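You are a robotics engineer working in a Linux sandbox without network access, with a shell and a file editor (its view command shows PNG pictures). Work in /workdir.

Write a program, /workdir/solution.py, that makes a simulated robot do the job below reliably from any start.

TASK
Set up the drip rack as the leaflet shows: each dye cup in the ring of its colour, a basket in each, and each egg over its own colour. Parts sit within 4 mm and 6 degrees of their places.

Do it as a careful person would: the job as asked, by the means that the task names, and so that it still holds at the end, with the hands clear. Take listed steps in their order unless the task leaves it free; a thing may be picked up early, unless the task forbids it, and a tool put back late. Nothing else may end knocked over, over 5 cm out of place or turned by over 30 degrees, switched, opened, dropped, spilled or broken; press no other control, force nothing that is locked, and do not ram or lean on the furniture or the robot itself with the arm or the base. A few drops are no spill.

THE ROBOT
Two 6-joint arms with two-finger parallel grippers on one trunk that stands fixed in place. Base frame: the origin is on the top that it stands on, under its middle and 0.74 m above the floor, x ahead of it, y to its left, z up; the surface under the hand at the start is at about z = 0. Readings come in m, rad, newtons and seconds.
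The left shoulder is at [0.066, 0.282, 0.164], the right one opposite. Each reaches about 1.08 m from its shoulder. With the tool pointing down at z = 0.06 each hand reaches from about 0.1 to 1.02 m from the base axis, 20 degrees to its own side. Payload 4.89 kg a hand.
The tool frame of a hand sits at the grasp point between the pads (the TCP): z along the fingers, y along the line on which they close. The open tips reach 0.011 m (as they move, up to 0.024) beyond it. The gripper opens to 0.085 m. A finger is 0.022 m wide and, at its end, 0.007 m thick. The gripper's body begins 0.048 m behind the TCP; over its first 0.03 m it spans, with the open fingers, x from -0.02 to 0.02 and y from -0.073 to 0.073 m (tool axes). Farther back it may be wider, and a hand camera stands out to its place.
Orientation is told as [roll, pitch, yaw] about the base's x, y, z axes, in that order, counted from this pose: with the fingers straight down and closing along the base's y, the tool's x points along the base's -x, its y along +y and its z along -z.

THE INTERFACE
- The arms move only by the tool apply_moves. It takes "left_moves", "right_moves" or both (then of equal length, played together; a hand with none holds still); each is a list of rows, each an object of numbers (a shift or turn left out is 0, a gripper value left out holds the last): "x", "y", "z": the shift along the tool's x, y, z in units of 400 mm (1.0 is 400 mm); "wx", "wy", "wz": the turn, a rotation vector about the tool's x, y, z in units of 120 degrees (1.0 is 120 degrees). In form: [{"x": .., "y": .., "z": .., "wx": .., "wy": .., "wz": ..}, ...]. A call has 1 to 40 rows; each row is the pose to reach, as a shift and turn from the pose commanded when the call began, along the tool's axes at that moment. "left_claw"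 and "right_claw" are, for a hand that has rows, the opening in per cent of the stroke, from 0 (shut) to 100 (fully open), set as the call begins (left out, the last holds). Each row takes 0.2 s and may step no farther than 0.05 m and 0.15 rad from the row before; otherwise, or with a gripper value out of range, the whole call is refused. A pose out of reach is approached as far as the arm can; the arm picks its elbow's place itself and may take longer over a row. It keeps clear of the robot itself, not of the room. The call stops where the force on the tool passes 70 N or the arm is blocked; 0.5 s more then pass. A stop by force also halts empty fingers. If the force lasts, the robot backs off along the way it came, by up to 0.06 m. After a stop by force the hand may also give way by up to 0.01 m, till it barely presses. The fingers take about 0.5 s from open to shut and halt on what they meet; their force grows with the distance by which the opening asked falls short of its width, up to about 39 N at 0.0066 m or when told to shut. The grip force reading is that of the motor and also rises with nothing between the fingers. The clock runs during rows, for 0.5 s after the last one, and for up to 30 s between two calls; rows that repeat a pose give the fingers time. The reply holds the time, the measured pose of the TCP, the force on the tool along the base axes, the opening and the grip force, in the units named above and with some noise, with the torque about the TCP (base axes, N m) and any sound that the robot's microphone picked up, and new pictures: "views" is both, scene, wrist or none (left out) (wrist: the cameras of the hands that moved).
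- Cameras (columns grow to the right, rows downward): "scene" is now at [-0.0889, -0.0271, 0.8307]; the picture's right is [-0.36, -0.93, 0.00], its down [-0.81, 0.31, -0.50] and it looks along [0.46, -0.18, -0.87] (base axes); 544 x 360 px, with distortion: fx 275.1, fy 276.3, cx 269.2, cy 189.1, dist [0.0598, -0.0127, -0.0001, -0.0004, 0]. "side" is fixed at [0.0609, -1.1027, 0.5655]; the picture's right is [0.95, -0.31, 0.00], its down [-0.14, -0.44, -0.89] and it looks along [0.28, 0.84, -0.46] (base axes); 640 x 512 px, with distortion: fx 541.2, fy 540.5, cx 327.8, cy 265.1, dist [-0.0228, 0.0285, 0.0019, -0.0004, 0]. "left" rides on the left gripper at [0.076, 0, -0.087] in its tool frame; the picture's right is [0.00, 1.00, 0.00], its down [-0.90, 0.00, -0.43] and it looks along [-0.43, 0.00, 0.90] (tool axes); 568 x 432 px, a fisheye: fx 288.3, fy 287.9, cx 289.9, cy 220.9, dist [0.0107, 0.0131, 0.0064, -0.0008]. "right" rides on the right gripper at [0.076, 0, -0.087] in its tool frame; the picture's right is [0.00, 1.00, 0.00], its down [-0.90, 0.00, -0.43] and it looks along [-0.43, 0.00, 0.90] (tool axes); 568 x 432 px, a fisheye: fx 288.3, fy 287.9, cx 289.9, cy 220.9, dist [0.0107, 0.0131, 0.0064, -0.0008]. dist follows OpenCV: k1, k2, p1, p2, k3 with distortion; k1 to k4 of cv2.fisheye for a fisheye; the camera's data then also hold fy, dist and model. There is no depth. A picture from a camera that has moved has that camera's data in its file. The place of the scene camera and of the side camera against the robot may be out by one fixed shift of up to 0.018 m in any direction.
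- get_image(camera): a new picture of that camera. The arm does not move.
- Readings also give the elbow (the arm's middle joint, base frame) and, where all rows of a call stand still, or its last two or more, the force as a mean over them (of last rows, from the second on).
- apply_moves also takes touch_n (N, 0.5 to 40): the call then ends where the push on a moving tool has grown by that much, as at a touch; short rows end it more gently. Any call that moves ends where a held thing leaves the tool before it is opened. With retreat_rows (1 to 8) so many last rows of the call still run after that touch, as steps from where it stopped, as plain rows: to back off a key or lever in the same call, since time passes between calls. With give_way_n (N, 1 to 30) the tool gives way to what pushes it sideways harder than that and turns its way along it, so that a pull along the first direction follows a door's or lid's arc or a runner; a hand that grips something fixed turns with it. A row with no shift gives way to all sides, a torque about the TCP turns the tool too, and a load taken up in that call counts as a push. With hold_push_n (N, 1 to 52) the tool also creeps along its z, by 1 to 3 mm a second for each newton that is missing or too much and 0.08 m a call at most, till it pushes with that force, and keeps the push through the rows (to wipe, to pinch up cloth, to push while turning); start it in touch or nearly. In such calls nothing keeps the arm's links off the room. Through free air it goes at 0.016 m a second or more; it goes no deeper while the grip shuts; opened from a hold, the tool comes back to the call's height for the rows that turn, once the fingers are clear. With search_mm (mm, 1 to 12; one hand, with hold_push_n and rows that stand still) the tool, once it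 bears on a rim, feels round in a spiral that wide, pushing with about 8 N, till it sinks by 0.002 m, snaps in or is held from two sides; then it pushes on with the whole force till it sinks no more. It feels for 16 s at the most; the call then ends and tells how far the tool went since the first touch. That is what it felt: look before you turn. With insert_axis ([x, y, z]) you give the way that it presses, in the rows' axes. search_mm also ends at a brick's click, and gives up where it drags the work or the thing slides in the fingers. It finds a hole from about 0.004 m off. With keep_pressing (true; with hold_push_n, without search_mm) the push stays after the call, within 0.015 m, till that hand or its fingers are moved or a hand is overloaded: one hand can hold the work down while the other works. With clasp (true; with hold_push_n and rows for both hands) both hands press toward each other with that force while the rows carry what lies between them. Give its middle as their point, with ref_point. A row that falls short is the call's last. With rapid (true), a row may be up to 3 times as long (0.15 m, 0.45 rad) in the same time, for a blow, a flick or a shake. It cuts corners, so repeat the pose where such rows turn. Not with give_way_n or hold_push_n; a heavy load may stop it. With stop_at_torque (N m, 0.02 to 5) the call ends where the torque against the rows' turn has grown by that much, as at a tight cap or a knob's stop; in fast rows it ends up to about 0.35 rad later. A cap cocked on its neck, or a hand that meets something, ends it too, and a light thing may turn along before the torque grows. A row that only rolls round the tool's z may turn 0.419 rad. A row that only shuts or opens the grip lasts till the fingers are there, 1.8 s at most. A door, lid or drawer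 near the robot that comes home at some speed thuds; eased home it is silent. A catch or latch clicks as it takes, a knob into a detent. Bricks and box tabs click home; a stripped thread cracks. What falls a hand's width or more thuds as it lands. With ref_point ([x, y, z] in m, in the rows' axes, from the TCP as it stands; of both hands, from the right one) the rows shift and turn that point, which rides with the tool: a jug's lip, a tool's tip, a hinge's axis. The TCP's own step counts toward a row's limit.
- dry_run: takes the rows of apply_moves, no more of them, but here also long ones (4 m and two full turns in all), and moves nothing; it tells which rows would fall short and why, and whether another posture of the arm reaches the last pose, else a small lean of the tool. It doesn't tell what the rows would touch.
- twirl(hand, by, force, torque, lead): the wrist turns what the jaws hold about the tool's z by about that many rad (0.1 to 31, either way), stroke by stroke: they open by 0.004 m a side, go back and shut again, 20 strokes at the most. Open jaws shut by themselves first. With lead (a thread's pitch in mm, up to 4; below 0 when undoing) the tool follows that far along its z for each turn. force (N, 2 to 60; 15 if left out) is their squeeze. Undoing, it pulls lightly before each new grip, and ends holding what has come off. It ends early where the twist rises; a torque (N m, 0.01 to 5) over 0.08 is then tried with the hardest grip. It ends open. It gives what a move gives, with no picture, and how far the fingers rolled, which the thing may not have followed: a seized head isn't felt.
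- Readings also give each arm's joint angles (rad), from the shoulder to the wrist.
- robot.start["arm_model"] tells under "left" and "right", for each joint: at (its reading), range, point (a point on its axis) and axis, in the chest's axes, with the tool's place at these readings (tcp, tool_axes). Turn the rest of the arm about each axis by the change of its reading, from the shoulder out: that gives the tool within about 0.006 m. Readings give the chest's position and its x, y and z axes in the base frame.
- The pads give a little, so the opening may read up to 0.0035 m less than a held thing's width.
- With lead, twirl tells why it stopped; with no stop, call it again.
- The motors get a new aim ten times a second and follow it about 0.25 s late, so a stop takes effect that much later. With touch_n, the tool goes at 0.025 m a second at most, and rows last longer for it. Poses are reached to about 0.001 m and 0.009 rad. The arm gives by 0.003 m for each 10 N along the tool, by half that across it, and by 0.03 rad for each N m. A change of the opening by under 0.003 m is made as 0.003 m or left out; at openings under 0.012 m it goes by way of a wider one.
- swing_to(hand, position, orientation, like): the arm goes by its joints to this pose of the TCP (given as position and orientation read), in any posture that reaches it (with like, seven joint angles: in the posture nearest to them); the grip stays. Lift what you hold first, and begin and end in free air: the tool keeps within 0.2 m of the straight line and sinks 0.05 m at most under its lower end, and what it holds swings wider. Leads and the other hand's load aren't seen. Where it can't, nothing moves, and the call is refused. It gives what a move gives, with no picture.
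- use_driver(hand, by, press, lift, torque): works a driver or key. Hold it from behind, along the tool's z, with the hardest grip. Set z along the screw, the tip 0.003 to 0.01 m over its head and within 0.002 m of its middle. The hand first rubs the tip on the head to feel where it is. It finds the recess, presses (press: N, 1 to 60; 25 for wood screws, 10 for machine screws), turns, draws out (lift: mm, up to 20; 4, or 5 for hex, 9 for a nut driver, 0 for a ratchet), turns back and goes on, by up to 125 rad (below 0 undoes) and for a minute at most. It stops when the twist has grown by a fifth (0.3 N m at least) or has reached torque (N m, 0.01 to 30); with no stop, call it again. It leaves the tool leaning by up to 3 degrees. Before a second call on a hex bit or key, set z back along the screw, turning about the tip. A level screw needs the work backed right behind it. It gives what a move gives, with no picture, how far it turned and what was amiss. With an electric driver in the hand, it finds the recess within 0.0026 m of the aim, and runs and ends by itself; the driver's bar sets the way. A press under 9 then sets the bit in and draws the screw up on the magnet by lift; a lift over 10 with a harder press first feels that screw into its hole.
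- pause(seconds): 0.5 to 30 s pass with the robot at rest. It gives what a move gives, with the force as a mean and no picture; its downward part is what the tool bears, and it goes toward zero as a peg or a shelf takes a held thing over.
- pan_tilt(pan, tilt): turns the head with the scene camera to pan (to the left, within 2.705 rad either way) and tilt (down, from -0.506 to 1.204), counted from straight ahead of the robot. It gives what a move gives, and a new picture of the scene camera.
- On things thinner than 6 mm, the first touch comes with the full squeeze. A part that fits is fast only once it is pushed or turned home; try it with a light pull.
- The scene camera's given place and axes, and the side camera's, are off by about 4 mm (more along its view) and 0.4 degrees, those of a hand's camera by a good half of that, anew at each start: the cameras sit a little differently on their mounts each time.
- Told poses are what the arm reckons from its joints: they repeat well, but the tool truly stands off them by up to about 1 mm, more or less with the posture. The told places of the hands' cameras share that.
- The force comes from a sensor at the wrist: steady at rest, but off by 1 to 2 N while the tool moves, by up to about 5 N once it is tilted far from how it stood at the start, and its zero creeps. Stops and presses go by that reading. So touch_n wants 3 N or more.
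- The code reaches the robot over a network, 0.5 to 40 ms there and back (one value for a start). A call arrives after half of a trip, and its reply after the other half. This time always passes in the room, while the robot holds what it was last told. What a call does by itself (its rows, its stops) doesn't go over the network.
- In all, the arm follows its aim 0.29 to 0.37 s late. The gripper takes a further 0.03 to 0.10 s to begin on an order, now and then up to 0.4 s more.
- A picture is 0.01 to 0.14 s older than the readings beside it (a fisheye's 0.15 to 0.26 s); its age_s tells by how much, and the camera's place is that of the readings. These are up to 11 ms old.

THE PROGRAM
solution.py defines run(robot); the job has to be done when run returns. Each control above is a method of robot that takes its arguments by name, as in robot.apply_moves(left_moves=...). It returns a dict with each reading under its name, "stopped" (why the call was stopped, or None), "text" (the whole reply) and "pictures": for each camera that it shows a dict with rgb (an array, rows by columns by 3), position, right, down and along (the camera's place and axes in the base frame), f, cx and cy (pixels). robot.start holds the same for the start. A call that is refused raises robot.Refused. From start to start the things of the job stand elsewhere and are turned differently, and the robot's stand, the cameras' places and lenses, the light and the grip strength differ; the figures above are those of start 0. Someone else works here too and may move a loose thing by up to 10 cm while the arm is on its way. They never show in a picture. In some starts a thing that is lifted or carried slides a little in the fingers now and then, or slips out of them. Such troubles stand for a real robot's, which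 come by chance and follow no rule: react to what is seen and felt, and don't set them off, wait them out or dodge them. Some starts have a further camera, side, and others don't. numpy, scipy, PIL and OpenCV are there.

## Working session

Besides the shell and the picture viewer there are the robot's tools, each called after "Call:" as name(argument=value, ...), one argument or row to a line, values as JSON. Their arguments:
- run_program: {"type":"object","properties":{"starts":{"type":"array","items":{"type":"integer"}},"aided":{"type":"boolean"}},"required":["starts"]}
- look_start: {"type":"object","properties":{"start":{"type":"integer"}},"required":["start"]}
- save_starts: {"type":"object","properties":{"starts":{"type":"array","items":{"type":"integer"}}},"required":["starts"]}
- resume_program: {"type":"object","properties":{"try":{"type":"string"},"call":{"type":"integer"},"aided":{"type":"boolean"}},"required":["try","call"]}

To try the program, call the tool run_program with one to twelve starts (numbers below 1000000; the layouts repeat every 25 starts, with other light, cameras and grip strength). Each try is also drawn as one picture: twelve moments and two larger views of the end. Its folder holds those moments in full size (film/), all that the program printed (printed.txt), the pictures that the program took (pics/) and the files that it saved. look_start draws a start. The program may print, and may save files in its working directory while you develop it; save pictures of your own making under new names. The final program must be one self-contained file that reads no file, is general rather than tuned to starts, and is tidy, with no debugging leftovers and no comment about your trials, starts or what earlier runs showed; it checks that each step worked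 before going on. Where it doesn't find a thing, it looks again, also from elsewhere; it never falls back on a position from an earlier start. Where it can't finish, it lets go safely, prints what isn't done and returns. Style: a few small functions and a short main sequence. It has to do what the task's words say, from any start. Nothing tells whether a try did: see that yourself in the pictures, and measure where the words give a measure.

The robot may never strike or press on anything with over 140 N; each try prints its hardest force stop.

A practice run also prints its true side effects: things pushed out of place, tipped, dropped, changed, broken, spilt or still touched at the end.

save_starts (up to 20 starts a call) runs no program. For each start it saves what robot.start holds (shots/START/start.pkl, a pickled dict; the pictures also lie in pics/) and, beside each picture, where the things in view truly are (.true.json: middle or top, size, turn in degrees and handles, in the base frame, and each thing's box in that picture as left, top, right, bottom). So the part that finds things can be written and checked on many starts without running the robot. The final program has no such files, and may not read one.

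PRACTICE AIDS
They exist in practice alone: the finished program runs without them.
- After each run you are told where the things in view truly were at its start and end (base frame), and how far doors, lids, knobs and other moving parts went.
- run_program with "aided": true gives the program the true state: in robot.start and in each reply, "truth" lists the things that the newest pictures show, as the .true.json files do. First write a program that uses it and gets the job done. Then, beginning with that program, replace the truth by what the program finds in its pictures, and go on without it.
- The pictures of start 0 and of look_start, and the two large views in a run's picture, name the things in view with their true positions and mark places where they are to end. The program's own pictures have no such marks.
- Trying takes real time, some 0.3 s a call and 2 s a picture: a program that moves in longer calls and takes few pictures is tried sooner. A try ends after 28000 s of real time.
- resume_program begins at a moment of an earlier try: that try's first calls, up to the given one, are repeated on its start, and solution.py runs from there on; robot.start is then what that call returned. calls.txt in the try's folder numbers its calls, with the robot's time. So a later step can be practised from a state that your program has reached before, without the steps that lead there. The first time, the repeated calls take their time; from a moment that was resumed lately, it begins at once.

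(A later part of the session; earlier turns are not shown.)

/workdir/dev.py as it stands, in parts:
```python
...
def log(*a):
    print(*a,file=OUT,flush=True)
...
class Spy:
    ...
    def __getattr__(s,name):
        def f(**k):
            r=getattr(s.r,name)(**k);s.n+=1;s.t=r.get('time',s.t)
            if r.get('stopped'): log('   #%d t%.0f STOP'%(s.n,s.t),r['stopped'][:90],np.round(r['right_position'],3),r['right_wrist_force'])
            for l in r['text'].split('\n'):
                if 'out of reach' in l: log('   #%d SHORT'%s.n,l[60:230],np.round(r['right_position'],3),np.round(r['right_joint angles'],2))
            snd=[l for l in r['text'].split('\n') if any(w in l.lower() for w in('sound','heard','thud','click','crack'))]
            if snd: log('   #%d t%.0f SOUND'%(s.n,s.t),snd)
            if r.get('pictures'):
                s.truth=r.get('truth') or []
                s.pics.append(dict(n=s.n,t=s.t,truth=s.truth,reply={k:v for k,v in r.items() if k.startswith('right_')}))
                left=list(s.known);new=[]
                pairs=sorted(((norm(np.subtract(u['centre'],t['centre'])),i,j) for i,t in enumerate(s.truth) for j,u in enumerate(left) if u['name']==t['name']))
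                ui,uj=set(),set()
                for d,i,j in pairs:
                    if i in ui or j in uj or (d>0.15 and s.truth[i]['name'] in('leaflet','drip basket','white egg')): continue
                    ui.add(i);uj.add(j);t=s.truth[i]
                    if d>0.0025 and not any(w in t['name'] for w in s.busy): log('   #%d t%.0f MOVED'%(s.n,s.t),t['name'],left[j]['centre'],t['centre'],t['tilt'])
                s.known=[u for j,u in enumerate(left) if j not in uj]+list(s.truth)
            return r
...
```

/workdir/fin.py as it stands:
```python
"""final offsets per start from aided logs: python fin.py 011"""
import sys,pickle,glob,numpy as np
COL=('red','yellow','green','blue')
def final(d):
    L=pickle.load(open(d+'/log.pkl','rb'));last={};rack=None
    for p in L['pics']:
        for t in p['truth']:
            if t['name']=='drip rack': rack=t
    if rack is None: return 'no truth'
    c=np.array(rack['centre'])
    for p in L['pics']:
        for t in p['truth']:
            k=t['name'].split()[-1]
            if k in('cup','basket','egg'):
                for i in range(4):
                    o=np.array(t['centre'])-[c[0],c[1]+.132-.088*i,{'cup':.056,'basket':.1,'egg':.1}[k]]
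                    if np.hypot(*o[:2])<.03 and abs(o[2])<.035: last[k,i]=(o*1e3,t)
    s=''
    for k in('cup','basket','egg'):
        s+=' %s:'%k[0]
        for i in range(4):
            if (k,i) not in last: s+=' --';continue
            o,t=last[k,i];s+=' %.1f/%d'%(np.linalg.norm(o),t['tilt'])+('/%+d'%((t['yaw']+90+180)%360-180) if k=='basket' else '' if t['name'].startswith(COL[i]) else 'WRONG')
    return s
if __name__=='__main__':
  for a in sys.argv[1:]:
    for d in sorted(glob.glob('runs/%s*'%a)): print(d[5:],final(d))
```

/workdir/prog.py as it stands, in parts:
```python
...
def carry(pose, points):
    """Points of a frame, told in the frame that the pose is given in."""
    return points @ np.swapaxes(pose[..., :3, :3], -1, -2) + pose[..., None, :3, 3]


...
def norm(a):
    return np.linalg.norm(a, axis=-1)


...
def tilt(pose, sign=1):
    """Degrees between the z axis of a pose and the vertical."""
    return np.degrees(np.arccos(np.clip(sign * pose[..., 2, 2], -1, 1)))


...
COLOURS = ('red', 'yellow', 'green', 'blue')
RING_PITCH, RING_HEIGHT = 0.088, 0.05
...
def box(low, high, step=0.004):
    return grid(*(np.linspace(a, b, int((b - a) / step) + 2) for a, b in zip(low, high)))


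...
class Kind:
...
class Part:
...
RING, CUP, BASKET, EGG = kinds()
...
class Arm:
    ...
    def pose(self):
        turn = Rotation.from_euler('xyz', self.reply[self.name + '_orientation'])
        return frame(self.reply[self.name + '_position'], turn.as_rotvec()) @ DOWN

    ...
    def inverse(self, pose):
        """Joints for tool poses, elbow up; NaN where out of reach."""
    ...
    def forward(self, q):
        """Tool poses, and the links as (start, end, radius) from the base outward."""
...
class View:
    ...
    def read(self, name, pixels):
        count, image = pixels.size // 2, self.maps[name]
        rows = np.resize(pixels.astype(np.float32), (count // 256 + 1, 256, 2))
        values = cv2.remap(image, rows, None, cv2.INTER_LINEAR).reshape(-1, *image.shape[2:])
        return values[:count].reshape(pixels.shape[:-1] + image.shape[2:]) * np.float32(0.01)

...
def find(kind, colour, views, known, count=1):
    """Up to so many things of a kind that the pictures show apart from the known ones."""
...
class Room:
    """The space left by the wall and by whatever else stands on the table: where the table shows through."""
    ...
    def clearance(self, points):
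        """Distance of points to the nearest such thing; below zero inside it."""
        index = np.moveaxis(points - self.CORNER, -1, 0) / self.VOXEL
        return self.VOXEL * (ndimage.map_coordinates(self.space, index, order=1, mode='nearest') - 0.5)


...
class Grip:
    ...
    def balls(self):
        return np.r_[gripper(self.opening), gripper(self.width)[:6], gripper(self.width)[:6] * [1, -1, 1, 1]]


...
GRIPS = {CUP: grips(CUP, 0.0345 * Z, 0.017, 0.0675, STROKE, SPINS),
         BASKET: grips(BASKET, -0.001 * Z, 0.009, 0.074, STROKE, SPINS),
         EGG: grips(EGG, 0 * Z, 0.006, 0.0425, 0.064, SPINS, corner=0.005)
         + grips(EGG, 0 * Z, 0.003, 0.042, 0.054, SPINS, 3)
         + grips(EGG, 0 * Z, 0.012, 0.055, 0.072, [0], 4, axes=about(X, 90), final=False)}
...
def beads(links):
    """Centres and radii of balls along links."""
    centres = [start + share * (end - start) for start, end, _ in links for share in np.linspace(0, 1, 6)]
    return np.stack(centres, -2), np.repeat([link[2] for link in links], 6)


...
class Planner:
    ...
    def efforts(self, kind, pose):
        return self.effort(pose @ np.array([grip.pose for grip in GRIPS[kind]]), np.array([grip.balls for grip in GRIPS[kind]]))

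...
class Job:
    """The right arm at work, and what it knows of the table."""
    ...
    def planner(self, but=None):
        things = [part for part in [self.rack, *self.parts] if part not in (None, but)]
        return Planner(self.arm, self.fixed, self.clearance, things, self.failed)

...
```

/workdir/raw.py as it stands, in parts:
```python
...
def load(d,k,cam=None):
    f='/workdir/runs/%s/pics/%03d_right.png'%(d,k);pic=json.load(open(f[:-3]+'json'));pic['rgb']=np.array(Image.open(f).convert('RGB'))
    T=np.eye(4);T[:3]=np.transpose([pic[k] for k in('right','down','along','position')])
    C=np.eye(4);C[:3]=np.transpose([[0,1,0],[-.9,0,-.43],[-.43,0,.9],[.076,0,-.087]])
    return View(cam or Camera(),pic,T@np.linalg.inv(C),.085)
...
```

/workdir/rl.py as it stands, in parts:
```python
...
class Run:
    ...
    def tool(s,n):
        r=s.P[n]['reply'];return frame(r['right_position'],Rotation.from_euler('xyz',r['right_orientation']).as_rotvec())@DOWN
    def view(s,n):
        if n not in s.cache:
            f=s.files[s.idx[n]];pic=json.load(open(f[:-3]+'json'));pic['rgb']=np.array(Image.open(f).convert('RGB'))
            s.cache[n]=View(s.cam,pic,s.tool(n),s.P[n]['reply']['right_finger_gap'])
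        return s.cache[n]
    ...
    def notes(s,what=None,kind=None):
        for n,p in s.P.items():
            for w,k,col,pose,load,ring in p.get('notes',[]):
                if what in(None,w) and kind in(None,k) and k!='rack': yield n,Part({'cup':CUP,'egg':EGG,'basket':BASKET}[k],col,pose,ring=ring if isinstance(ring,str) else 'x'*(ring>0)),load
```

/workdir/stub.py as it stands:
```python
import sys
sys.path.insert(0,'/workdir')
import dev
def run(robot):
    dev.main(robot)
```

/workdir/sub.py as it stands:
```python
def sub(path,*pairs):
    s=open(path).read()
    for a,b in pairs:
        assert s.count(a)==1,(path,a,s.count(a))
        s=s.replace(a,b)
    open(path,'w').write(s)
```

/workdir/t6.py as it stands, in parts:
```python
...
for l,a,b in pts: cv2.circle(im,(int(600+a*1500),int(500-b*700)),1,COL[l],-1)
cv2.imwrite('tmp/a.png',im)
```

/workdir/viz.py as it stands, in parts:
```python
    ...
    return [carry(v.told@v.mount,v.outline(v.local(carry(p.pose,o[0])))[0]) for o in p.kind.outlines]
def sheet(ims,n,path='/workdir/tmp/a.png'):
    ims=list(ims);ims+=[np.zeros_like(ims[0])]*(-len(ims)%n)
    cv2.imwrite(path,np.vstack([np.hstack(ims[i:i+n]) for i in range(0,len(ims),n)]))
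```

Call:
run_program(
  starts=[1,2,9,10,12,14],
  aided=true,
)

```text
start 1: the program ran to its end; ended at 1222 s after 564 calls; force stops 0; side effects: none; picture: runs/015_start1/film.png
truly, at the start (base frame, m): red dye cup middle [0.106, 0.103, 0.038], turned 24.0 degrees; drip basket middle [0.188, -0.365, 0.026], turned -96.0 degrees; red egg middle [0.241, 0.103, 0.021], turned 94.0 degrees; yellow dye cup middle [0.348, 0.184, 0.038], turned 170.0 degrees; drip basket middle [0.258, -0.469, 0.026], turned -73.0 degrees; yellow egg middle [0.373, 0.082, 0.021], turned -89.0 degrees; green dye cup middle [0.139, -0.197, 0.038], turned -2.0 degrees; drip basket middle [0.375, -0.439, 0.026], turned -76.0 degrees; green egg middle [0.033, -0.229, 0.021], turned 36.0 degrees; blue dye cup middle [0.495, 0.133, 0.038], turned -64.0 degrees; drip basket middle [0.493, -0.459, 0.026], turned 160.0 degrees; blue egg middle [0.129, -0.073, 0.021], turned -137.0 degrees; leaflet middle [0.549, -0.161, 0.133], turned -91.0 degrees; drip rack middle [0.367, -0.155, 0.025], turned -90.0 degrees; clear cover middle [0.362, 0.33, 0.054], turned -90.0 degrees
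truly, at the end (base frame, m): red dye cup middle [0.366, -0.022, 0.056], turned 115.0 degrees; drip basket middle [0.367, -0.109, 0.1], turned -91.0 degrees; red egg middle [0.365, -0.021, 0.1], turned -175.0 degrees; yellow dye cup middle [0.366, -0.11, 0.056], turned 21.0 degrees; drip basket middle [0.368, -0.286, 0.1], turned -92.0 degrees; yellow egg middle [0.367, -0.11, 0.1], turned -175.0 degrees; green dye cup middle [0.366, -0.198, 0.056], turned 88.0 degrees; drip basket middle [0.365, -0.021, 0.1], turned -89.0 degrees; green egg middle [0.366, -0.198, 0.1], turned 138.0 degrees; blue dye cup middle [0.367, -0.286, 0.056], turned 11.0 degrees; drip basket middle [0.366, -0.197, 0.1], turned -92.0 degrees; blue egg middle [0.368, -0.286, 0.1], turned 123.0 degrees; drip rack middle [0.367, -0.155, 0.025], turned -90.0 degrees; egg holder middle [0.222, -0.155, 0.007], turned -90.0 degrees; leaflet middle [0.549, -0.161, 0.133], turned -91.0 degrees; steel post middle [0.212, 0.295, 0.066], turned -90.0 degrees

start 2: the program ran to its end; ended at 1169 s after 562 calls; force stops 0; side effects: none; picture: runs/015_start2/film.png
truly, at the start (base frame, m): red dye cup middle [0.355, 0.219, 0.038], turned 108.0 degrees; drip basket middle [0.148, -0.284, 0.026], turned 11.0 degrees; red egg middle [0.3, -0.297, 0.021], turned 113.0 degrees; yellow dye cup middle [0.31, 0.117, 0.038], turned -84.0 degrees; drip basket middle [0.261, -0.419, 0.026], turned -100.0 degrees; yellow egg middle [0.145, 0.094, 0.021], turned 145.0 degrees; green dye cup middle [0.461, 0.172, 0.038], turned 34.0 degrees; drip basket middle [0.382, -0.407, 0.026], turned -82.0 degrees; green egg middle [0.169, -0.028, 0.021], turned 45.0 degrees; blue dye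 cup middle [0.638, 0.182, 0.038], turned -33.0 degrees; drip basket middle [0.584, -0.426, 0.026], turned -126.0 degrees; blue egg middle [0.185, -0.165, 0.021], turned -38.0 degrees; clear cover middle [0.412, 0.38, 0.054], turned -90.0 degrees; egg tray middle [0.435, 0.565, 0.021], turned -90.0 degrees; leaflet middle [0.595, -0.111, 0.133], turned -88.0 degrees; steel post middle [0.262, 0.345, 0.066], turned -90.0 degrees
truly, at the end (base frame, m): red dye cup middle [0.418, 0.028, 0.056], turned -13.0 degrees; drip basket middle [0.148, -0.284, 0.026], turned 11.0 degrees; red egg middle [0.3, -0.297, 0.021], turned 113.0 degrees; yellow dye cup middle [0.418, -0.06, 0.056], turned -174.0 degrees; drip basket middle [0.261, -0.419, 0.026], turned -100.0 degrees; yellow egg middle [0.145, 0.094, 0.021], turned 145.0 degrees; green dye cup middle [0.416, -0.149, 0.056], turned -131.0 degrees; drip basket middle [0.382, -0.407, 0.026], turned -82.0 degrees; green egg middle [0.169, -0.028, 0.021], turned 45.0 degrees; blue dye cup middle [0.638, 0.182, 0.038], turned -33.0 degrees; drip basket middle [0.584, -0.426, 0.026], turned -126.0 degrees; blue egg middle [0.185, -0.165, 0.021], turned -38.0 degrees; leaflet middle [0.591, -0.109, 0.133], turned -90.0 degrees; clear cover middle [0.412, 0.38, 0.054], turned -90.0 degrees; drip rack middle [0.417, -0.105, 0.025], turned -90.0 degrees; steel post middle [0.262, 0.345, 0.066], turned -90.0 degrees
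Not done: the cup of the blue ring is not in the rack.
Not done: the basket of the red ring is not in the rack.
Not done: the basket of the yellow ring is not in the rack.
Not done: the basket of the green ring is not in the rack.
Not done: the basket of the blue ring is not in the rack.
Not done: the egg of the red ring is not in the rack.
Not done: the egg of the yellow ring is not in the rack.
Not done: the egg of the green ring is not in the rack.
Not done: the egg of the blue ring is not in the rack.

start 9: the program ran to its end; ended at 1819 s after 857 calls; force stops 0; side effects: none; picture: runs/015_start9/film.png
truly, at the start (base frame, m): red dye cup middle [0.41, 0.2, 0.038], turned -1.0 degrees; drip basket middle [0.241, -0.396, 0.026], turned 94.0 degrees; red egg middle [0.201, -0.134, 0.021], turned 90.0 degrees; yellow dye cup middle [0.306, 0.206, 0.038], turned 178.0 degrees; drip basket middle [0.379, -0.508, 0.026], turned 91.0 degrees; yellow egg middle [0.168, -0.269, 0.021], turned 105.0 degrees; green dye cup middle [0.224, 0.093, 0.038], turned -104.0 degrees; drip basket middle [0.397, -0.412, 0.026], turned 85.0 degrees; green egg middle [0.14, -0.021, 0.021], turned 26.0 degrees; blue dye cup middle [0.618, 0.148, 0.038], turned -5.0 degrees; drip basket middle [0.611, -0.435, 0.026], turned 57.0 degrees; blue egg middle [0.259, -0.293, 0.021], turned 107.0 degrees; leaflet middle [0.592, -0.13, 0.133], turned -86.0 degrees; drip rack middle [0.417, -0.105, 0.025], turned -90.0 degrees; leaflet middle [0.621, 0.745, 0.133], turned -90.0 degrees; clear cover middle [0.412, 0.38, 0.054], turned -90.0 degrees
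truly, at the end (base frame, m): red dye cup middle [0.417, 0.026, 0.056], turned -32.0 degrees; drip basket middle [0.416, 0.025, 0.1], turned -91.0 degrees; red egg middle [0.416, 0.027, 0.1], turned 167.0 degrees; yellow dye cup middle [0.418, -0.061, 0.056], turned 58.0 degrees; drip basket middle [0.417, -0.15, 0.1], turned -92.0 degrees; yellow egg middle [0.418, -0.063, 0.1], turned 159.0 degrees; green dye cup middle [0.416, -0.15, 0.056], turned -15.0 degrees; drip basket middle [0.417, -0.236, 0.1], turned -90.0 degrees; green egg middle [0.417, -0.15, 0.1], turned 151.0 degrees; blue dye cup middle [0.416, -0.237, 0.056], turned 144.0 degrees; drip basket middle [0.418, -0.062, 0.1], turned -89.0 degrees; blue egg middle [0.259, -0.293, 0.021], turned 107.0 degrees; drip rack middle [0.417, -0.105, 0.025], turned -90.0 degrees; egg holder middle [0.272, -0.105, 0.007], turned -90.0 degrees; leaflet middle [0.592, -0.13, 0.133], turned -86.0 degrees; steel post middle [0.262, 0.345, 0.066], turned -90.0 degrees
Not done: the egg of the red ring is off its place.
Not done: the egg of the yellow ring is off its place.
Not done: the egg of the blue ring is not in the rack.

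start 10: the program ran to its end; ended at 1426 s after 688 calls; force stops 0; side effects: none; picture: runs/015_start10/film.png
truly, at the start (base frame, m): red dye cup middle [0.411, -0.214, 0.038], turned -103.0 degrees; drip basket middle [0.156, -0.655, 0.026], turned 120.0 degrees; red egg middle [0.297, -0.287, 0.021], turned -135.0 degrees; yellow dye cup middle [0.247, -0.148, 0.038], turned -147.0 degrees; drip basket middle [0.176, -0.811, 0.026], turned 69.0 degrees; yellow egg middle [0.184, -0.53, 0.021], turned 138.0 degrees; green dye cup middle [0.178, -0.282, 0.038], turned -161.0 degrees; drip basket middle [0.359, -0.773, 0.026], turned -112.0 degrees; green egg middle [0.304, -0.655, 0.035], turned -94.0 degrees; blue dye cup middle [0.556, -0.228, 0.038], turned 1.0 degrees; drip basket middle [0.48, -0.822, 0.026], turned 140.0 degrees; blue egg middle [0.22, -0.417, 0.021], turned -50.0 degrees; clear cover middle [0.412, -0.02, 0.054], turned -90.0 degrees; drip rack middle [0.417, -0.505, 0.025], turned -90.0 degrees; steel post middle [0.262, -0.055, 0.066], turned -90.0 degrees; leaflet middle [0.589, -0.526, 0.133], turned -89.0 degrees
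truly, at the end (base frame, m): red dye cup middle [0.418, -0.374, 0.056], turned 138.0 degrees; drip basket middle [0.419, -0.548, 0.1], turned -92.0 degrees; red egg middle [0.297, -0.287, 0.021], turned -135.0 degrees; yellow dye cup middle [0.417, -0.462, 0.056], turned 154.0 degrees; drip basket middle [0.419, -0.375, 0.1], turned -88.0 degrees; yellow egg middle [0.184, -0.53, 0.021], turned 138.0 degrees; green dye cup middle [0.418, -0.549, 0.056], turned -28.0 degrees; drip basket middle [0.418, -0.639, 0.1], turned -90.0 degrees; green egg middle [0.419, -0.546, 0.1], turned 42.0 degrees; blue dye cup middle [0.418, -0.638, 0.056], turned -134.0 degrees; drip basket middle [0.417, -0.464, 0.1], turned -90.0 degrees; blue egg middle [0.22, -0.417, 0.021], turned -50.0 degrees; clear cover middle [0.412, -0.02, 0.054], turned -90.0 degrees; steel post middle [0.262, -0.055, 0.066], turned -90.0 degrees; carrying knob middle [0.262, 0.03, 0.017], turned -90.0 degrees; wooden block middle [0.262, -0.055, 0.017], turned -90.0 degrees
Not done: the egg of the red ring is not in the rack.
Not done: the egg of the yellow ring is not in the rack.
Not done: the egg of the green ring is off its place.
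Not done: the egg of the blue ring is not in the rack.

start 12: the program ran to its end; ended at 1312 s after 605 calls; force stops 0; side effects: none; picture: runs/015_start12/film.png
truly, at the start (base frame, m): red dye cup middle [0.345, 0.242, 0.038], turned -149.0 degrees; drip basket middle [0.293, -0.321, 0.026], turned -129.0 degrees; red egg middle [0.178, 0.022, 0.021], turned -148.0 degrees; yellow dye cup middle [0.159, 0.246, 0.038], turned -168.0 degrees; drip basket middle [0.19, -0.447, 0.026], turned 169.0 degrees; yellow egg middle [0.408, 0.145, 0.021], turned 155.0 degrees; green dye cup middle [0.241, 0.122, 0.038], turned -104.0 degrees; drip basket middle [0.356, -0.435, 0.026], turned 98.0 degrees; green egg middle [0.189, -0.216, 0.021], turned 121.0 degrees; blue dye cup middle [0.588, 0.226, 0.038], turned 165.0 degrees; drip basket middle [0.5, -0.386, 0.026], turned -121.0 degrees; blue egg middle [0.116, 0.11, 0.021], turned -156.0 degrees; clear cover middle [0.412, 0.38, 0.054], turned -90.0 degrees; egg tray middle [0.435, 0.565, 0.021], turned -90.0 degrees; steel post middle [0.262, 0.345, 0.066], turned -90.0 degrees; drip rack middle [0.417, -0.105, 0.025], turned -90.0 degrees
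truly, at the end (base frame, m): red dye cup middle [0.416, 0.026, 0.056], turned -149.0 degrees; drip basket middle [0.417, -0.238, 0.1], turned -89.0 degrees; red egg middle [0.417, 0.025, 0.1], turned 154.0 degrees; yellow dye cup middle [0.416, -0.062, 0.056], turned 117.0 degrees; drip basket middle [0.416, -0.151, 0.1], turned -90.0 degrees; yellow egg middle [0.416, -0.062, 0.1], turned -171.0 degrees; green dye cup middle [0.417, -0.151, 0.056], turned 180.0 degrees; drip basket middle [0.417, 0.025, 0.1], turned -91.0 degrees; green egg middle [0.416, -0.151, 0.1], turned 166.0 degrees; blue dye cup middle [0.417, -0.237, 0.056], turned 164.0 degrees; drip basket middle [0.416, -0.062, 0.1], turned -89.0 degrees; blue egg middle [0.417, -0.238, 0.1], turned 162.0 degrees; drip rack middle [0.417, -0.105, 0.025], turned -90.0 degrees; egg holder middle [0.272, -0.105, 0.007], turned -90.0 degrees; leaflet middle [0.609, -0.076, 0.133], turned -90.0 degrees; steel post middle [0.262, 0.345, 0.066], turned -90.0 degrees

start 14: the program ran to its end; ended at 1208 s after 569 calls; force stops 0; side effects: none; picture: runs/015_start14/film.png
truly, at the start (base frame, m): red dye cup middle [0.211, 0.165, 0.038], turned -172.0 degrees; drip basket middle [0.152, -0.312, 0.026], turned 13.0 degrees; red egg middle [0.279, -0.204, 0.035], turned -93.0 degrees; yellow dye cup middle [0.344, 0.138, 0.038], turned -70.0 degrees; drip basket middle [0.187, -0.524, 0.026], turned -76.0 degrees; yellow egg middle [0.286, -0.068, 0.035], turned -93.0 degrees; green dye cup middle [0.279, 0.021, 0.038], turned -98.0 degrees; drip basket middle [0.289, -0.377, 0.026], turned 44.0 degrees; green egg middle [0.136, -0.14, 0.021], turned -126.0 degrees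; blue dye cup middle [0.501, 0.103, 0.038], turned 153.0 degrees; drip basket middle [0.406, -0.504, 0.026], turned 31.0 degrees; blue egg middle [0.184, -0.045, 0.021], turned -177.0 degrees; clear cover middle [0.412, 0.28, 0.054], turned -90.0 degrees; leaflet middle [0.613, -0.201, 0.133], turned -90.0 degrees; steel post middle [0.262, 0.245, 0.066], turned -90.0 degrees; egg tray middle [0.435, 0.465, 0.021], turned -90.0 degrees
truly, at the end (base frame, m): red dye cup middle [0.416, -0.073, 0.056], turned -49.0 degrees; drip basket middle [0.417, -0.16, 0.1], turned -89.0 degrees; red egg middle [0.415, -0.074, 0.1], turned -120.0 degrees; yellow dye cup middle [0.417, -0.16, 0.056], turned 133.0 degrees; drip basket middle [0.415, -0.073, 0.1], turned -89.0 degrees; yellow egg middle [0.417, -0.16, 0.1], turned 132.0 degrees; green dye cup middle [0.416, -0.25, 0.056], turned -98.0 degrees; drip basket middle [0.415, -0.251, 0.1], turned -89.0 degrees; green egg middle [0.415, -0.25, 0.1], turned -146.0 degrees; blue dye cup middle [0.417, -0.337, 0.056], turned -136.0 degrees; drip basket middle [0.418, -0.337, 0.1], turned -88.0 degrees; blue egg middle [0.417, -0.337, 0.1], turned 147.0 degrees; drip rack middle [0.417, -0.205, 0.025], turned -90.0 degrees; egg holder middle [0.28, -0.169, 0.007], turned -93.0 degrees; leaflet middle [0.613, -0.201, 0.133], turned -90.0 degrees; steel post middle [0.262, 0.245, 0.066], turned -90.0 degrees
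```

```bash
cd /workdir; python fin.py 015; grep -h END runs/015*/log.txt; cat > ev.sh <<'E'
# events of runs: sh ev.sh 015_start2 [pattern] [max lines]
for d in runs/$1*; do echo "== $d"; grep -E "${2:-MISHAP|SHORT|MOVED|SLID|NOTRAVEL|SOUND|REDO|STAGE|Trace|Error}" $d/log.txt | sed -E 's/stopped in row [0-9]+ \(right hand\): //; s/the force on the tool changed by as much as was asked; the/touch/; s/ +/ /g; s/; the commanded pose.*//' | cut -c1-${W:-150} | head -${3:-24}; done
E
W=260 sh ev.sh 015_start2 "SHORT|MISHAP|MOVED|plan blue|NOTR" 12; sh ev.sh 015_start10 "plan.*egg|MISHAP|SHORT|MOVED|seen.*egg|NOTR" 24
```

```text
015_start1  c: 1.4/0 1.4/0 1.4/0 1.0/0 b: 2.8/0/+1 2.0/0/-1 2.2/0/-2 1.4/0/-2 e: 2.8/1 1.0/2 1.4/4 1.4/2
015_start10  c: 1.4/0 1.0/0 1.0/0 1.4/0 b: 2.8/0/+2 3.0/0/+0 2.2/0/-2 2.2/0/+0 e: -- -- 3.6/12 --
015_start12  c: 1.4/0 1.4/0 2.0/0 0.0/0 b: 2.0/0/-1 1.4/0/+1 2.2/0/+0 1.0/0/+1 e: 2.0/1 1.4/1 2.2/3 1.0/1
015_start14  c: 1.0/0 1.0/0 1.4/0 0.0/0 b: 2.0/0/+1 1.0/0/+1 2.8/0/+1 1.0/0/+2 e: 2.2/2 1.0/2 2.2/1 0.0/2
015_start2  c: 1.4/0 1.4/0 1.0/0 -- b: -- -- -- -- e: -- -- -- --
015_start9  c: 1.0/0 1.0/0 1.4/0 1.0/0 b: 2.2/0/-1 1.4/0/+1 1.0/0/-2 1.0/0/+0 e: 1.0/9 2.2/8 1.0/3 --
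END calls 564 t 1222 rss 294 MB cpu 107 s
END calls 688 t 1426 rss 295 MB cpu 204 s
END calls 605 t 1312 rss 295 MB cpu 119 s
END calls 569 t 1208 rss 301 MB cpu 101 s
END calls 562 t 1170 rss 294 MB cpu 192 s
END calls 857 t 1819 rss 295 MB cpu 213 s
== runs/015_start2
#128 t289 plan blue cup at [0.639 0.183 0.037] -> blue cost 8.9 grip (0.0675, 0, 0) lean 0
 #134 MISHAP something is in the way
#166 t357 plan blue cup at [0.639 0.183 0.038] -> blue cost 8.9 grip (0.0675, 0, 0) lean 0
 #172 MISHAP something is in the way
#204 t432 plan blue cup at [0.639 0.183 0.037] -> blue cost 8.9 grip (0.0675, 0, 0) lean 0
 #210 MISHAP something is in the way
#242 t508 plan blue cup at [0.639 0.183 0.037] -> blue cost 8.9 grip (0.0675, 0, 0) lean 0
 #248 MISHAP something is in the way
#281 t588 plan blue cup at [0.639 0.183 0.038] -> blue cost 12.0 grip (0.0675, 15, 0) lean 15
 #287 MISHAP something is in the way
#320 t668 plan blue cup at [0.639 0.183 0.037] -> blue cost 12.0 grip (0.0675, 0, 0) lean 0
 #327 MISHAP something is in the way
== runs/015_start10
#292 t642 plan green egg at [ 0.305 -0.656 0.035] -> green cost 9.3 grip (0.0425, 15, 0) lean 15
 #322 seen green egg m0.70 err [ 1.2 -1.3 1. ] tilt 12.6/12 green E2.10 views 4
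#322 t714 plan green egg at [ 0.42 -0.547 0.101] -> green REDO cost inf grip (0.0425, -180, 0) lean 167
 #322 MISHAP there is no room for a grip
#355 t774 plan green egg at [ 0.42 -0.547 0.101] -> green REDO cost inf grip (0.0425, -180, 0) lean 167
 #355 MISHAP there is no room for a grip
#388 t837 plan green egg at [ 0.42 -0.547 0.101] -> green REDO cost inf grip (0.0425, -180, 0) lean 167
 #388 MISHAP there is no room for a grip
#421 t900 plan green egg at [ 0.42 -0.547 0.101] -> green REDO cost inf grip (0.0425, -180, 0) lean 167
 #421 MISHAP there is no room for a grip
#454 t964 plan green egg at [ 0.42 -0.547 0.101] -> green REDO cost inf grip (0.0425, -180, 0) lean 167
 #454 MISHAP there is no room for a grip
#487 t1027 plan green egg at [ 0.42 -0.547 0.101] -> green REDO cost inf grip (0.0425, -180, 0) lean 167
 #487 MISHAP there is no room for a grip
#520 t1091 plan green egg at [ 0.42 -0.547 0.101] -> green REDO cost inf grip (0.0425, -180, 0) lean 167
 #520 MISHAP there is no room for a grip
#553 t1156 plan green egg at [ 0.42 -0.547 0.101] -> green REDO cost inf grip (0.0425, -180, 0) lean 167
 #553 MISHAP there is no room for a grip
#586 t1223 plan green egg at [ 0.42 -0.547 0.101] -> green REDO cost inf grip (0.0425, -180, 0) lean 167
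 #586 MISHAP there is no room for a grip
#619 t1286 plan green egg at [ 0.42 -0.547 0.101] -> green REDO cost inf grip (0.0425, -180, 0) lean 167
 #619 MISHAP there is no room for a grip
#652 t1349 plan green egg at [ 0.42 -0.547 0.101] -> green REDO cost inf grip (0.0425, -180, 0) lean 167
 #652 MISHAP there is no room for a grip
```

```bash
cd /workdir && sh ev.sh 015_start2 "MISHAP|MOVED|NOTR|STOP|plan blue" 40 | tail -n +14 | cut -c1-130; sh ev.sh 015_start9 "MISHAP|SHORT|MOVED|seen.*egg|NOTR|STAGE|REDO" 16;  sh ev.sh "015_start1 " ; for i in 1 12 14; do W=120 sh ev.sh 015_start$i/ ; done
```

```text
 #327 MISHAP something is in the way
#359 t747 plan blue cup at [0.639 0.183 0.037] -> blue cost 12.6 grip (0.0675, 0, 0) lean 0
 #366 MISHAP something is in the way
#398 t828 plan blue cup at [0.639 0.183 0.037] -> blue cost 13.9 grip (0.0675, 0, 0) lean 0
 #404 MISHAP something is in the way
#436 t904 plan blue cup at [0.639 0.183 0.037] -> blue cost 13.9 grip (0.0675, 0, 0) lean 0
 #443 MISHAP something is in the way
#475 t983 plan blue cup at [0.639 0.183 0.037] -> blue cost 13.9 grip (0.0675, 0, 0) lean 0
 #482 MISHAP something is in the way
#514 t1062 plan blue cup at [0.639 0.183 0.037] -> blue cost 13.9 grip (0.0675, 0, 0) lean 0
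 #520 MISHAP something is in the way
#552 t1138 plan blue cup at [0.639 0.183 0.037] -> blue cost 18.9 grip (0.0675, 0, 0) lean 0
 #559 MISHAP something is in the way
== runs/015_start9
#181 t415 plan white basket at [ 0.414 -0.239 0.101] -> blue REDO cost 2.9 grip (0.074, 0, 45) lean 8
#265 t612 plan white basket at [ 0.61 -0.435 0.021] -> yellow STAGE [0.31 0.12 0.02] cost 9.6 grip (0.074, 15, 0) lean 15
 #339 seen green egg m0.67 err [-1.7 -1. 0.9] tilt 2.5/3 green E0.42 views 4
 #360 t827 MOVED drip basket [0.415, -0.063, 0.1] [0.416, -0.06, 0.1] 0
 #367 seen yellow egg m0.79 err [-0.9 -0.1 1. ] tilt 3.4/2 yellow E0.57 views 4
#367 t850 plan yellow egg at [ 0.415 -0.061 0.101] -> yellow REDO cost 6.5 grip (0.0425, -30, 0) lean 33
 #376 t867 MOVED drip basket [0.416, -0.06, 0.1] [0.419, -0.061, 0.1] 0
 #394 seen yellow egg m0.83 err [-0.8 -0.4 1. ] tilt 7.6/5 yellow E1.26 views 4
#394 t909 plan yellow egg at [ 0.416 -0.062 0.101] -> yellow REDO cost 5.4 grip (0.0425, -15, 0) lean 22
 #421 seen yellow egg m0.82 err [-1. -0.4 1.1] tilt 7.7/8 yellow E1.28 views 4
#421 t966 plan yellow egg at [ 0.417 -0.063 0.101] -> yellow REDO cost inf grip (0.0425, -180, 0) lean 172
 #421 MISHAP there is no room for a grip
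#453 t1024 plan yellow egg at [ 0.417 -0.063 0.101] -> yellow REDO cost inf grip (0.0425, -180, 0) lean 172
 #453 MISHAP there is no room for a grip
#486 t1088 plan yellow egg at [ 0.417 -0.063 0.101] -> yellow REDO cost inf grip (0.0425, -180, 0) lean 172
 #486 MISHAP there is no room for a grip
== runs/015_start1
 #164 MISHAP a part is not in sight
 #283 MISHAP the white basket has been turned
#342 t764 plan white basket at [ 0.186 -0.364 0.022] -> yellow STAGE [0.16 0.06 0.02] cost 12.1 grip (0.074, 45, 45) lean 45
#443 t979 plan blue egg at [ 0.128 -0.073 0.021] -> blue STAGE [0.16 0.12 0.02] cost 8.3 grip (0.0425, 90, 0) lean 0
#488 t1072 plan yellow egg at [0.372 0.083 0.021] -> yellow STAGE [0.16 0.12 0.02] cost 8.6 grip (0.0425, -75, 0) lean 15
#533 t1160 plan yellow egg at [ 0.363 -0.109 0.101] -> yellow REDO cost 4.6 grip (0.0425, 15, 0) lean 5
== NOTES.md
== __pycache__
== base0.py
== build.sh
== cam0.py
== data.py
== dev.py
== ev.sh
== fin.py
== kin0.py
== m1.py
== m2.py
== m3.py
== m4.py
== m5.py
== m6.py
== mk_cups.py
== mk_tabs.py
== pics
== plotlay.py
== prog.py
== raw.py
== rl.py
== runs
== shots
== solution.py
== src
== start0
== stub.py
== sub.py
== t1.py
== t10.py
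== t11.py
== t12.py
== t13.py
== t14.py
== t15.py
== t16.py
== t17.py
== t18.py
== t19.py
== t2.py
== t20.py
== t21.py
== t22.py
== t23.py
== t24.py
== t25.py
== t26.py
== t27.py
== t28.py
== t29.py
== t3.py
== t30.py
== t4.py
== t5.py
== t6.py
== t7.py
== t8.py
== t9.py
== tmp
== truth.py
== viz.py
== runs/015_start1/calls.txt
== runs/015_start1/film
== runs/015_start1/film.png
== runs/015_start1/log.pkl
== runs/015_start1/log.txt
== runs/015_start1/pics
== runs/015_start1/printed.txt
== runs/015_start1/solution.py
== runs/015_start12/calls.txt
== runs/015_start12/film
== runs/015_start12/film.png
== runs/015_start12/log.pkl
== runs/015_start12/log.txt
== runs/015_start12/pics
== runs/015_start12/printed.txt
== runs/015_start12/solution.py
== runs/015_start14/calls.txt
== runs/015_start14/film
== runs/015_start14/film.png
== runs/015_start14/log.pkl
== runs/015_start14/log.txt
== runs/015_start14/pics
== runs/015_start14/printed.txt
== runs/015_start14/solution.pygrep: NOTES.md/log.txt: Not a directory
grep: __pycache__/log.txt: No such file or directory
grep: base0.py/log.txt: Not a directory
grep: build.sh/log.txt: Not a directory
grep: cam0.py/log.txt: Not a directory
grep: data.py/log.txt: Not a directory
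grep: dev.py/log.txt: Not a directory
grep: ev.sh/log.txt: Not a directory
grep: fin.py/log.txt: Not a directory
grep: kin0.py/log.txt: Not a directory
grep: m1.py/log.txt: Not a directory
grep: m2.py/log.txt: Not a directory
grep: m3.py/log.txt: Not a directory
grep: m4.py/log.txt: Not a directory
grep: m5.py/log.txt: Not a directory
grep: m6.py/log.txt: Not a directory
grep: mk_cups.py/log.txt: Not a directory
grep: mk_tabs.py/log.txt: Not a directory
grep: pics/log.txt: No such file or directory
grep: plotlay.py/log.txt: Not a directory
grep: prog.py/log.txt: Not a directory
grep: raw.py/log.txt: Not a directory
grep: rl.py/log.txt: Not a directory
grep: runs/log.txt: No such file or directory
grep: shots/log.txt: No such file or directory
grep: solution.py/log.txt: Not a directory
grep: src/log.txt: No such file or directory
grep: start0/log.txt: No such file or directory
grep: stub.py/log.txt: Not a directory
grep: sub.py/log.txt: Not a directory
grep: t1.py/log.txt: Not a directory
grep: t10.py/log.txt: Not a directory
grep: t11.py/log.txt: Not a directory
grep: t12.py/log.txt: Not a directory
grep: t13.py/log.txt: Not a directory
grep: t14.py/log.txt: Not a directory
grep: t15.py/log.txt: Not a directory
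grep: t16.py/log.txt: Not a directory
grep: t17.py/log.txt: Not a directory
grep: t18.py/log.txt: Not a directory
grep: t19.py/log.txt: Not a directory
grep: t2.py/log.txt: Not a directory
grep: t20.py/log.txt: Not a directory
grep: t21.py/log.txt: Not a directory
grep: t22.py/log.txt: Not a directory
grep: t23.py/log.txt: Not a directory
grep: t24.py/log.txt: Not a directory
grep: t25.py/log.txt: Not a directory
grep: t26.py/log.txt: Not a directory
grep: t27.py/log.txt: Not a directory
grep: t28.py/log.txt: Not a directory
grep: t29.py/log.txt: Not a directory
grep: t3.py/log.txt: Not a directory
grep: t30.py/log.txt: Not a directory
grep: t4.py/log.txt: Not a directory
grep: t5.py/log.txt: Not a directory
grep: t6.py/log.txt: Not a directory
grep: t7.py/log.txt: Not a directory
grep: t8.py/log.txt: Not a directory
grep: t9.py/log.txt: Not a directory
grep: tmp/log.txt: No such file or directory
grep: truth.py/log.txt: Not a directory
grep: viz.py/log.txt: Not a directory
grep: runs/015_start1/calls.txt/log.txt: Not a directory
grep: runs/015_start1/film/log.txt: No such file or directory
grep: runs/015_start1/film.png/log.txt: Not a directory
grep: runs/015_start1/log.pkl/log.txt: Not a directory
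grep: runs/015_start1/log.txt/log.txt: Not a directory
grep: runs/015_start1/pics/log.txt: No such file or directory
grep: runs/015_start1/printed.txt/log.txt: Not a directory
grep: runs/015_start1/solution.py/log.txt: Not a directory
grep: runs/015_start12/calls.txt/log.txt: Not a directory
grep: runs/015_start12/film/log.txt: No such file or directory
grep: runs/015_start12/film.png/log.txt: Not a directory
grep: runs/015_start12/log.pkl/log.txt: Not a directory
grep: runs/015_start12/log.txt/log.txt: Not a directory
grep: runs/015_start12/pics/log.txt: No such file or directory
grep: runs/015_start12/printed.txt/log.txt: Not a directory
grep: runs/015_start12/solution.py/log.txt: Not a directory
grep: runs/015_start14/calls.txt/log.txt: Not a directory
grep: runs/015_start14/film/log.txt: No such file or directory
grep: runs/015_start14/film.png/log.txt: Not a directory
grep: runs/015_start14/log.pkl/log.txt: Not a directory
grep: runs/015_start14/log.txt/log.txt: Not a directory
grep: runs/015_start14/pics/log.txt: No such file or directory
grep: runs/015_start14/printed.txt/log.txt: Not a directory
grep: runs/015_start14/solution.py/log.txt: Not a directory
```

```bash
cd /workdir && cat > solution.py <<'E'
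import sys,pickle
sys.path.insert(0,'/workdir')
from prog import *
def run(robot):
    print([l for l in robot.start['text'].split('\n') if not l.startswith(('left','chest'))])
E
grep -E "^ *#13[0-4] " runs/015_start2/log.txt | cut -c1-120
```

```text
  #130 locate blue cup m0.87 err [ 0.5  1.  -0.5] tilt 0.0/0 
  #132 locate blue cup m0.75 err [ 1.2  1.1 -0.5] tilt 0.0/0 
  #132 grip blue cup m0.66 err [ 1.2  1.1 -0.5] tilt 0.0/0 
  #134 MISHAP something is in the way
```

Call:
resume_program(
  try="015_start2",
  call=134,
)

```text
start 2: the program ran to its end; ended at 305 s after 0 calls; force stops 0; side effects: drip leaflet is still touched; picture: runs/016_start2/film.png
truly, at the start (base frame, m): red dye cup middle [0.355, 0.219, 0.038], turned 108.0 degrees; drip basket middle [0.148, -0.284, 0.026], turned 11.0 degrees; red egg middle [0.3, -0.297, 0.021], turned 113.0 degrees; yellow dye cup middle [0.31, 0.117, 0.038], turned -84.0 degrees; drip basket middle [0.261, -0.419, 0.026], turned -100.0 degrees; yellow egg middle [0.145, 0.094, 0.021], turned 145.0 degrees; green dye cup middle [0.461, 0.172, 0.038], turned 34.0 degrees; drip basket middle [0.382, -0.407, 0.026], turned -82.0 degrees; green egg middle [0.169, -0.028, 0.021], turned 45.0 degrees; blue dye cup middle [0.638, 0.182, 0.038], turned -33.0 degrees; drip basket middle [0.584, -0.426, 0.026], turned -126.0 degrees; blue egg middle [0.185, -0.165, 0.021], turned -38.0 degrees; clear cover middle [0.412, 0.38, 0.054], turned -90.0 degrees; egg tray middle [0.435, 0.565, 0.021], turned -90.0 degrees; leaflet middle [0.595, -0.111, 0.133], turned -88.0 degrees; steel post middle [0.262, 0.345, 0.066], turned -90.0 degrees
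truly, at the end (base frame, m): red dye cup middle [0.418, 0.028, 0.056], turned -13.0 degrees; drip basket middle [0.148, -0.284, 0.026], turned 11.0 degrees; red egg middle [0.3, -0.297, 0.021], turned 113.0 degrees; yellow dye cup middle [0.418, -0.06, 0.056], turned -174.0 degrees; drip basket middle [0.261, -0.419, 0.026], turned -100.0 degrees; yellow egg middle [0.145, 0.094, 0.021], turned 145.0 degrees; green dye cup middle [0.416, -0.149, 0.056], turned -131.0 degrees; drip basket middle [0.382, -0.407, 0.026], turned -82.0 degrees; green egg middle [0.169, -0.028, 0.021], turned 45.0 degrees; blue dye cup middle [0.638, 0.182, 0.038], turned -33.0 degrees; drip basket middle [0.584, -0.426, 0.026], turned -126.0 degrees; blue egg middle [0.185, -0.165, 0.021], turned -38.0 degrees; leaflet middle [0.595, -0.111, 0.133], turned -88.0 degrees; clear cover middle [0.412, 0.38, 0.054], turned -90.0 degrees; drip rack middle [0.417, -0.105, 0.025], turned -90.0 degrees; steel post middle [0.262, 0.345, 0.066], turned -90.0 degrees
['time: 305.2', 'right_position: [0.641, 0.183, 0.0788]', 'right_orientation: [0.005, -0.004, -1.05]', 'right_wrist_force: [0.3, 0.4, 1.2]', 'right_moment: [-0.05, 0.03, -0.01]', 'right_finger_gap: 0.0853', 'right_grip_force: 0.0', 'right_joint angles: [0.644, 0.946, 0.0, 0.864, 1.813, 1.574, 1.695]', 'right_elbow: [0.331, -0.207, 0.413]', "right joints allow a turn about the tool's z of: [1.222, -4.712]", 'the right forearm leant on something, up to 30 N', 'head pan, tilt: [-0.298, 0.99]']
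```

```bash
cd /workdir && cp stub.py solution.py && cat > ev.sh <<'E'
# events of runs: sh ev.sh '015_start2' [pattern] [max lines]   (glob allowed)
for d in /workdir/runs/$1; do echo "== ${d##*/}"; grep -E "${2:-MISHAP|SHORT|LEANT|MOVED|SLID|NOTRAVEL|SOUND|REDO|STAGE|Trace|Error}" $d/log.txt | sed -E 's/stopped in row [0-9]+ \(right hand\): //; s/the force on the tool changed by as much as was asked; the/touch/; s/ +/ /g; s/; the commanded pose.*//' | cut -c1-${W:-150} | head -${3:-24}; done
E
python - <<'E'
from sub import sub
sub('dev.py',("                if 'out of reach' in l:","                if 'leant' in l or 'blocked' in l: log('   #%d LEANT'%s.n,l[:120],np.round(r['right_position'],3))\n                if 'out of reach' in l:"))
E
cat > replay.py <<'E'
from rl import *
import re
class R0: start=pickle.load(open('/workdir/shots/0/start.pkl','rb'))
def replay(name,n):
    """Job as it was at call n (latest survey before it + later notes)"""
    r=Run(name);L=open(r.dir+'/log.txt').read();ns=list(r.P)
    end=max(int(m) for m in re.findall(r'^#(\d+) survey',L,re.M) if int(m)<=n);first=end==int(re.findall(r'^#(\d+) survey',L,re.M)[0])
    sw=[k for k in ns if k<=end and (first or abs(r.tool(k)[2,3]-.33)<.005)][-(18 if first else 14):]
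    V=[r.view(k) for k in sw];j=Job(R0);j.camera=r.cam;j.slots=r.L['slots']
    K=Kind('rack',[(p+j.slots[c]+RING_HEIGHT*Z,s,c) for c in COLOURS for p,s in RING.outlines],box((-0.048,-0.19,0.002),(0.048,0.19,RING_HEIGHT),0.008),(),[],round=False)
    j.rack=Part(K,'',r.L['rack'])
    def seat(upto): return list({(p.kind,p.ring):p for k,p,l in r.notes('seen') if k<=upto and p.ring}.values())
    j.parts=seat(end)
    for kind,colour,count in [(k,c,1) for k in (CUP,EGG) for c in COLOURS]+[(BASKET,'white',4)]:
        count-=sum((p.kind,p.colour)==(kind,colour) for p in j.parts);j.parts+=find(kind,colour,V,j.parts,count) if count else []
    j.room=Room(V,[j.rack,*j.parts],j.arm.base);j.clearance=j.room.clearance
    taken=[p for k,p,l in r.notes('grip') if end<k<=n]
    j.parts=seat(n)+[p for p in j.parts if not p.ring and all(norm(p.place-q.place)>.02 for q in taken)]
    k=max(k for k in ns if k<=n);j.arm.reply=r.P[k]['reply'];r.cache={}
    return j,r
def heightmap(j,path='/workdir/tmp/a.png',marks=()):
    h=(j.room.space<=0).sum(2)*Room.VOXEL;im=cv2.applyColorMap(np.uint8(np.clip(h/.3,0,1)*255),cv2.COLORMAP_TURBO);im[h==0]=40
    im=cv2.resize(im,None,fx=4,fy=4,interpolation=0)
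    for p in [*(q.place for q in j.parts),*marks]: cv2.circle(im,((p-Room.CORNER)/Room.VOXEL*4).astype(int)[1::-1].tolist(),6,(255,255,255),2)
    im=im[::-1,::-1]
    if path: cv2.imwrite(path,im)
    return im
E
cat > t31.py <<'E'
from replay import *
j,r=replay('015_start2',128);a=heightmap(j)
p=[p for p in j.parts if p.kind is CUP and not p.ring][0];pl=j.planner(p)
G=GRIPS[CUP];T=p.pose@np.array([g.pose for g in G]);e=pl.efforts(CUP,p.pose);q=j.arm.inverse(T)
rows=[]
for g,t,c,qq in zip(G,T,e,q):
    if np.isnan(qq[0]) or c==np.inf: continue
    L=j.arm.forward(qq[None])[1];cl=[(j.clearance(beads([l])[0])-l[2]).min() for l in L[4:]];hb=(j.clearance(carry(t,g.balls[:,:3]))-g.balls[:,3]).min()
    rows.append((min(cl+[hb]),c,tilt(t,-1),np.degrees(np.arctan2(-t[1,2],-t[0,2])),*np.array(cl+[hb])*1e3))
np.set_printoptions(precision=1,suppress=True,linewidth=200)
print(np.array(sorted(rows,reverse=True))[:8,1:]);print(np.array(sorted(rows,key=lambda r:r[1]))[:3,1:])
j2,r=replay('015_start10',322);cv2.imwrite('tmp/a.png',np.vstack([a,heightmap(j2)]))
E
python t31.py
```

```text
[[  8.9   0.   81.8   4.1  -5.9  -0.5  -2.4   0.6]
 [  8.9   0.   81.8   4.1  -5.9  -0.5  -2.4   0.6]
 [  8.9   0.   81.8   4.1  -5.9  -0.5  -2.4   0.6]
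 [  8.9   0.   81.8   4.1  -5.9  -0.5  -2.4  -0.6]
 [  8.9   0.   81.8   4.1  -5.9  -0.5  -2.4   0.6]
 [  8.9   0.   81.8   4.1  -5.9  -0.5  -2.4  -5.2]
 [  8.9   0.   81.8   4.1  -5.9  -0.5  -2.4  -2.2]
 [ 11.9  15.  120.    1.   -9.   31.6  31.7  10.8]]
[[ 8.9  0.  81.8  4.1 -5.9 -0.5 -2.4 -2.2]
 [ 8.9  0.  81.8  4.1 -5.9 -0.5 -2.4 -5.2]
 [ 8.9  0.  81.8  4.1 -5.9 -0.5 -2.4  0.6]]
```

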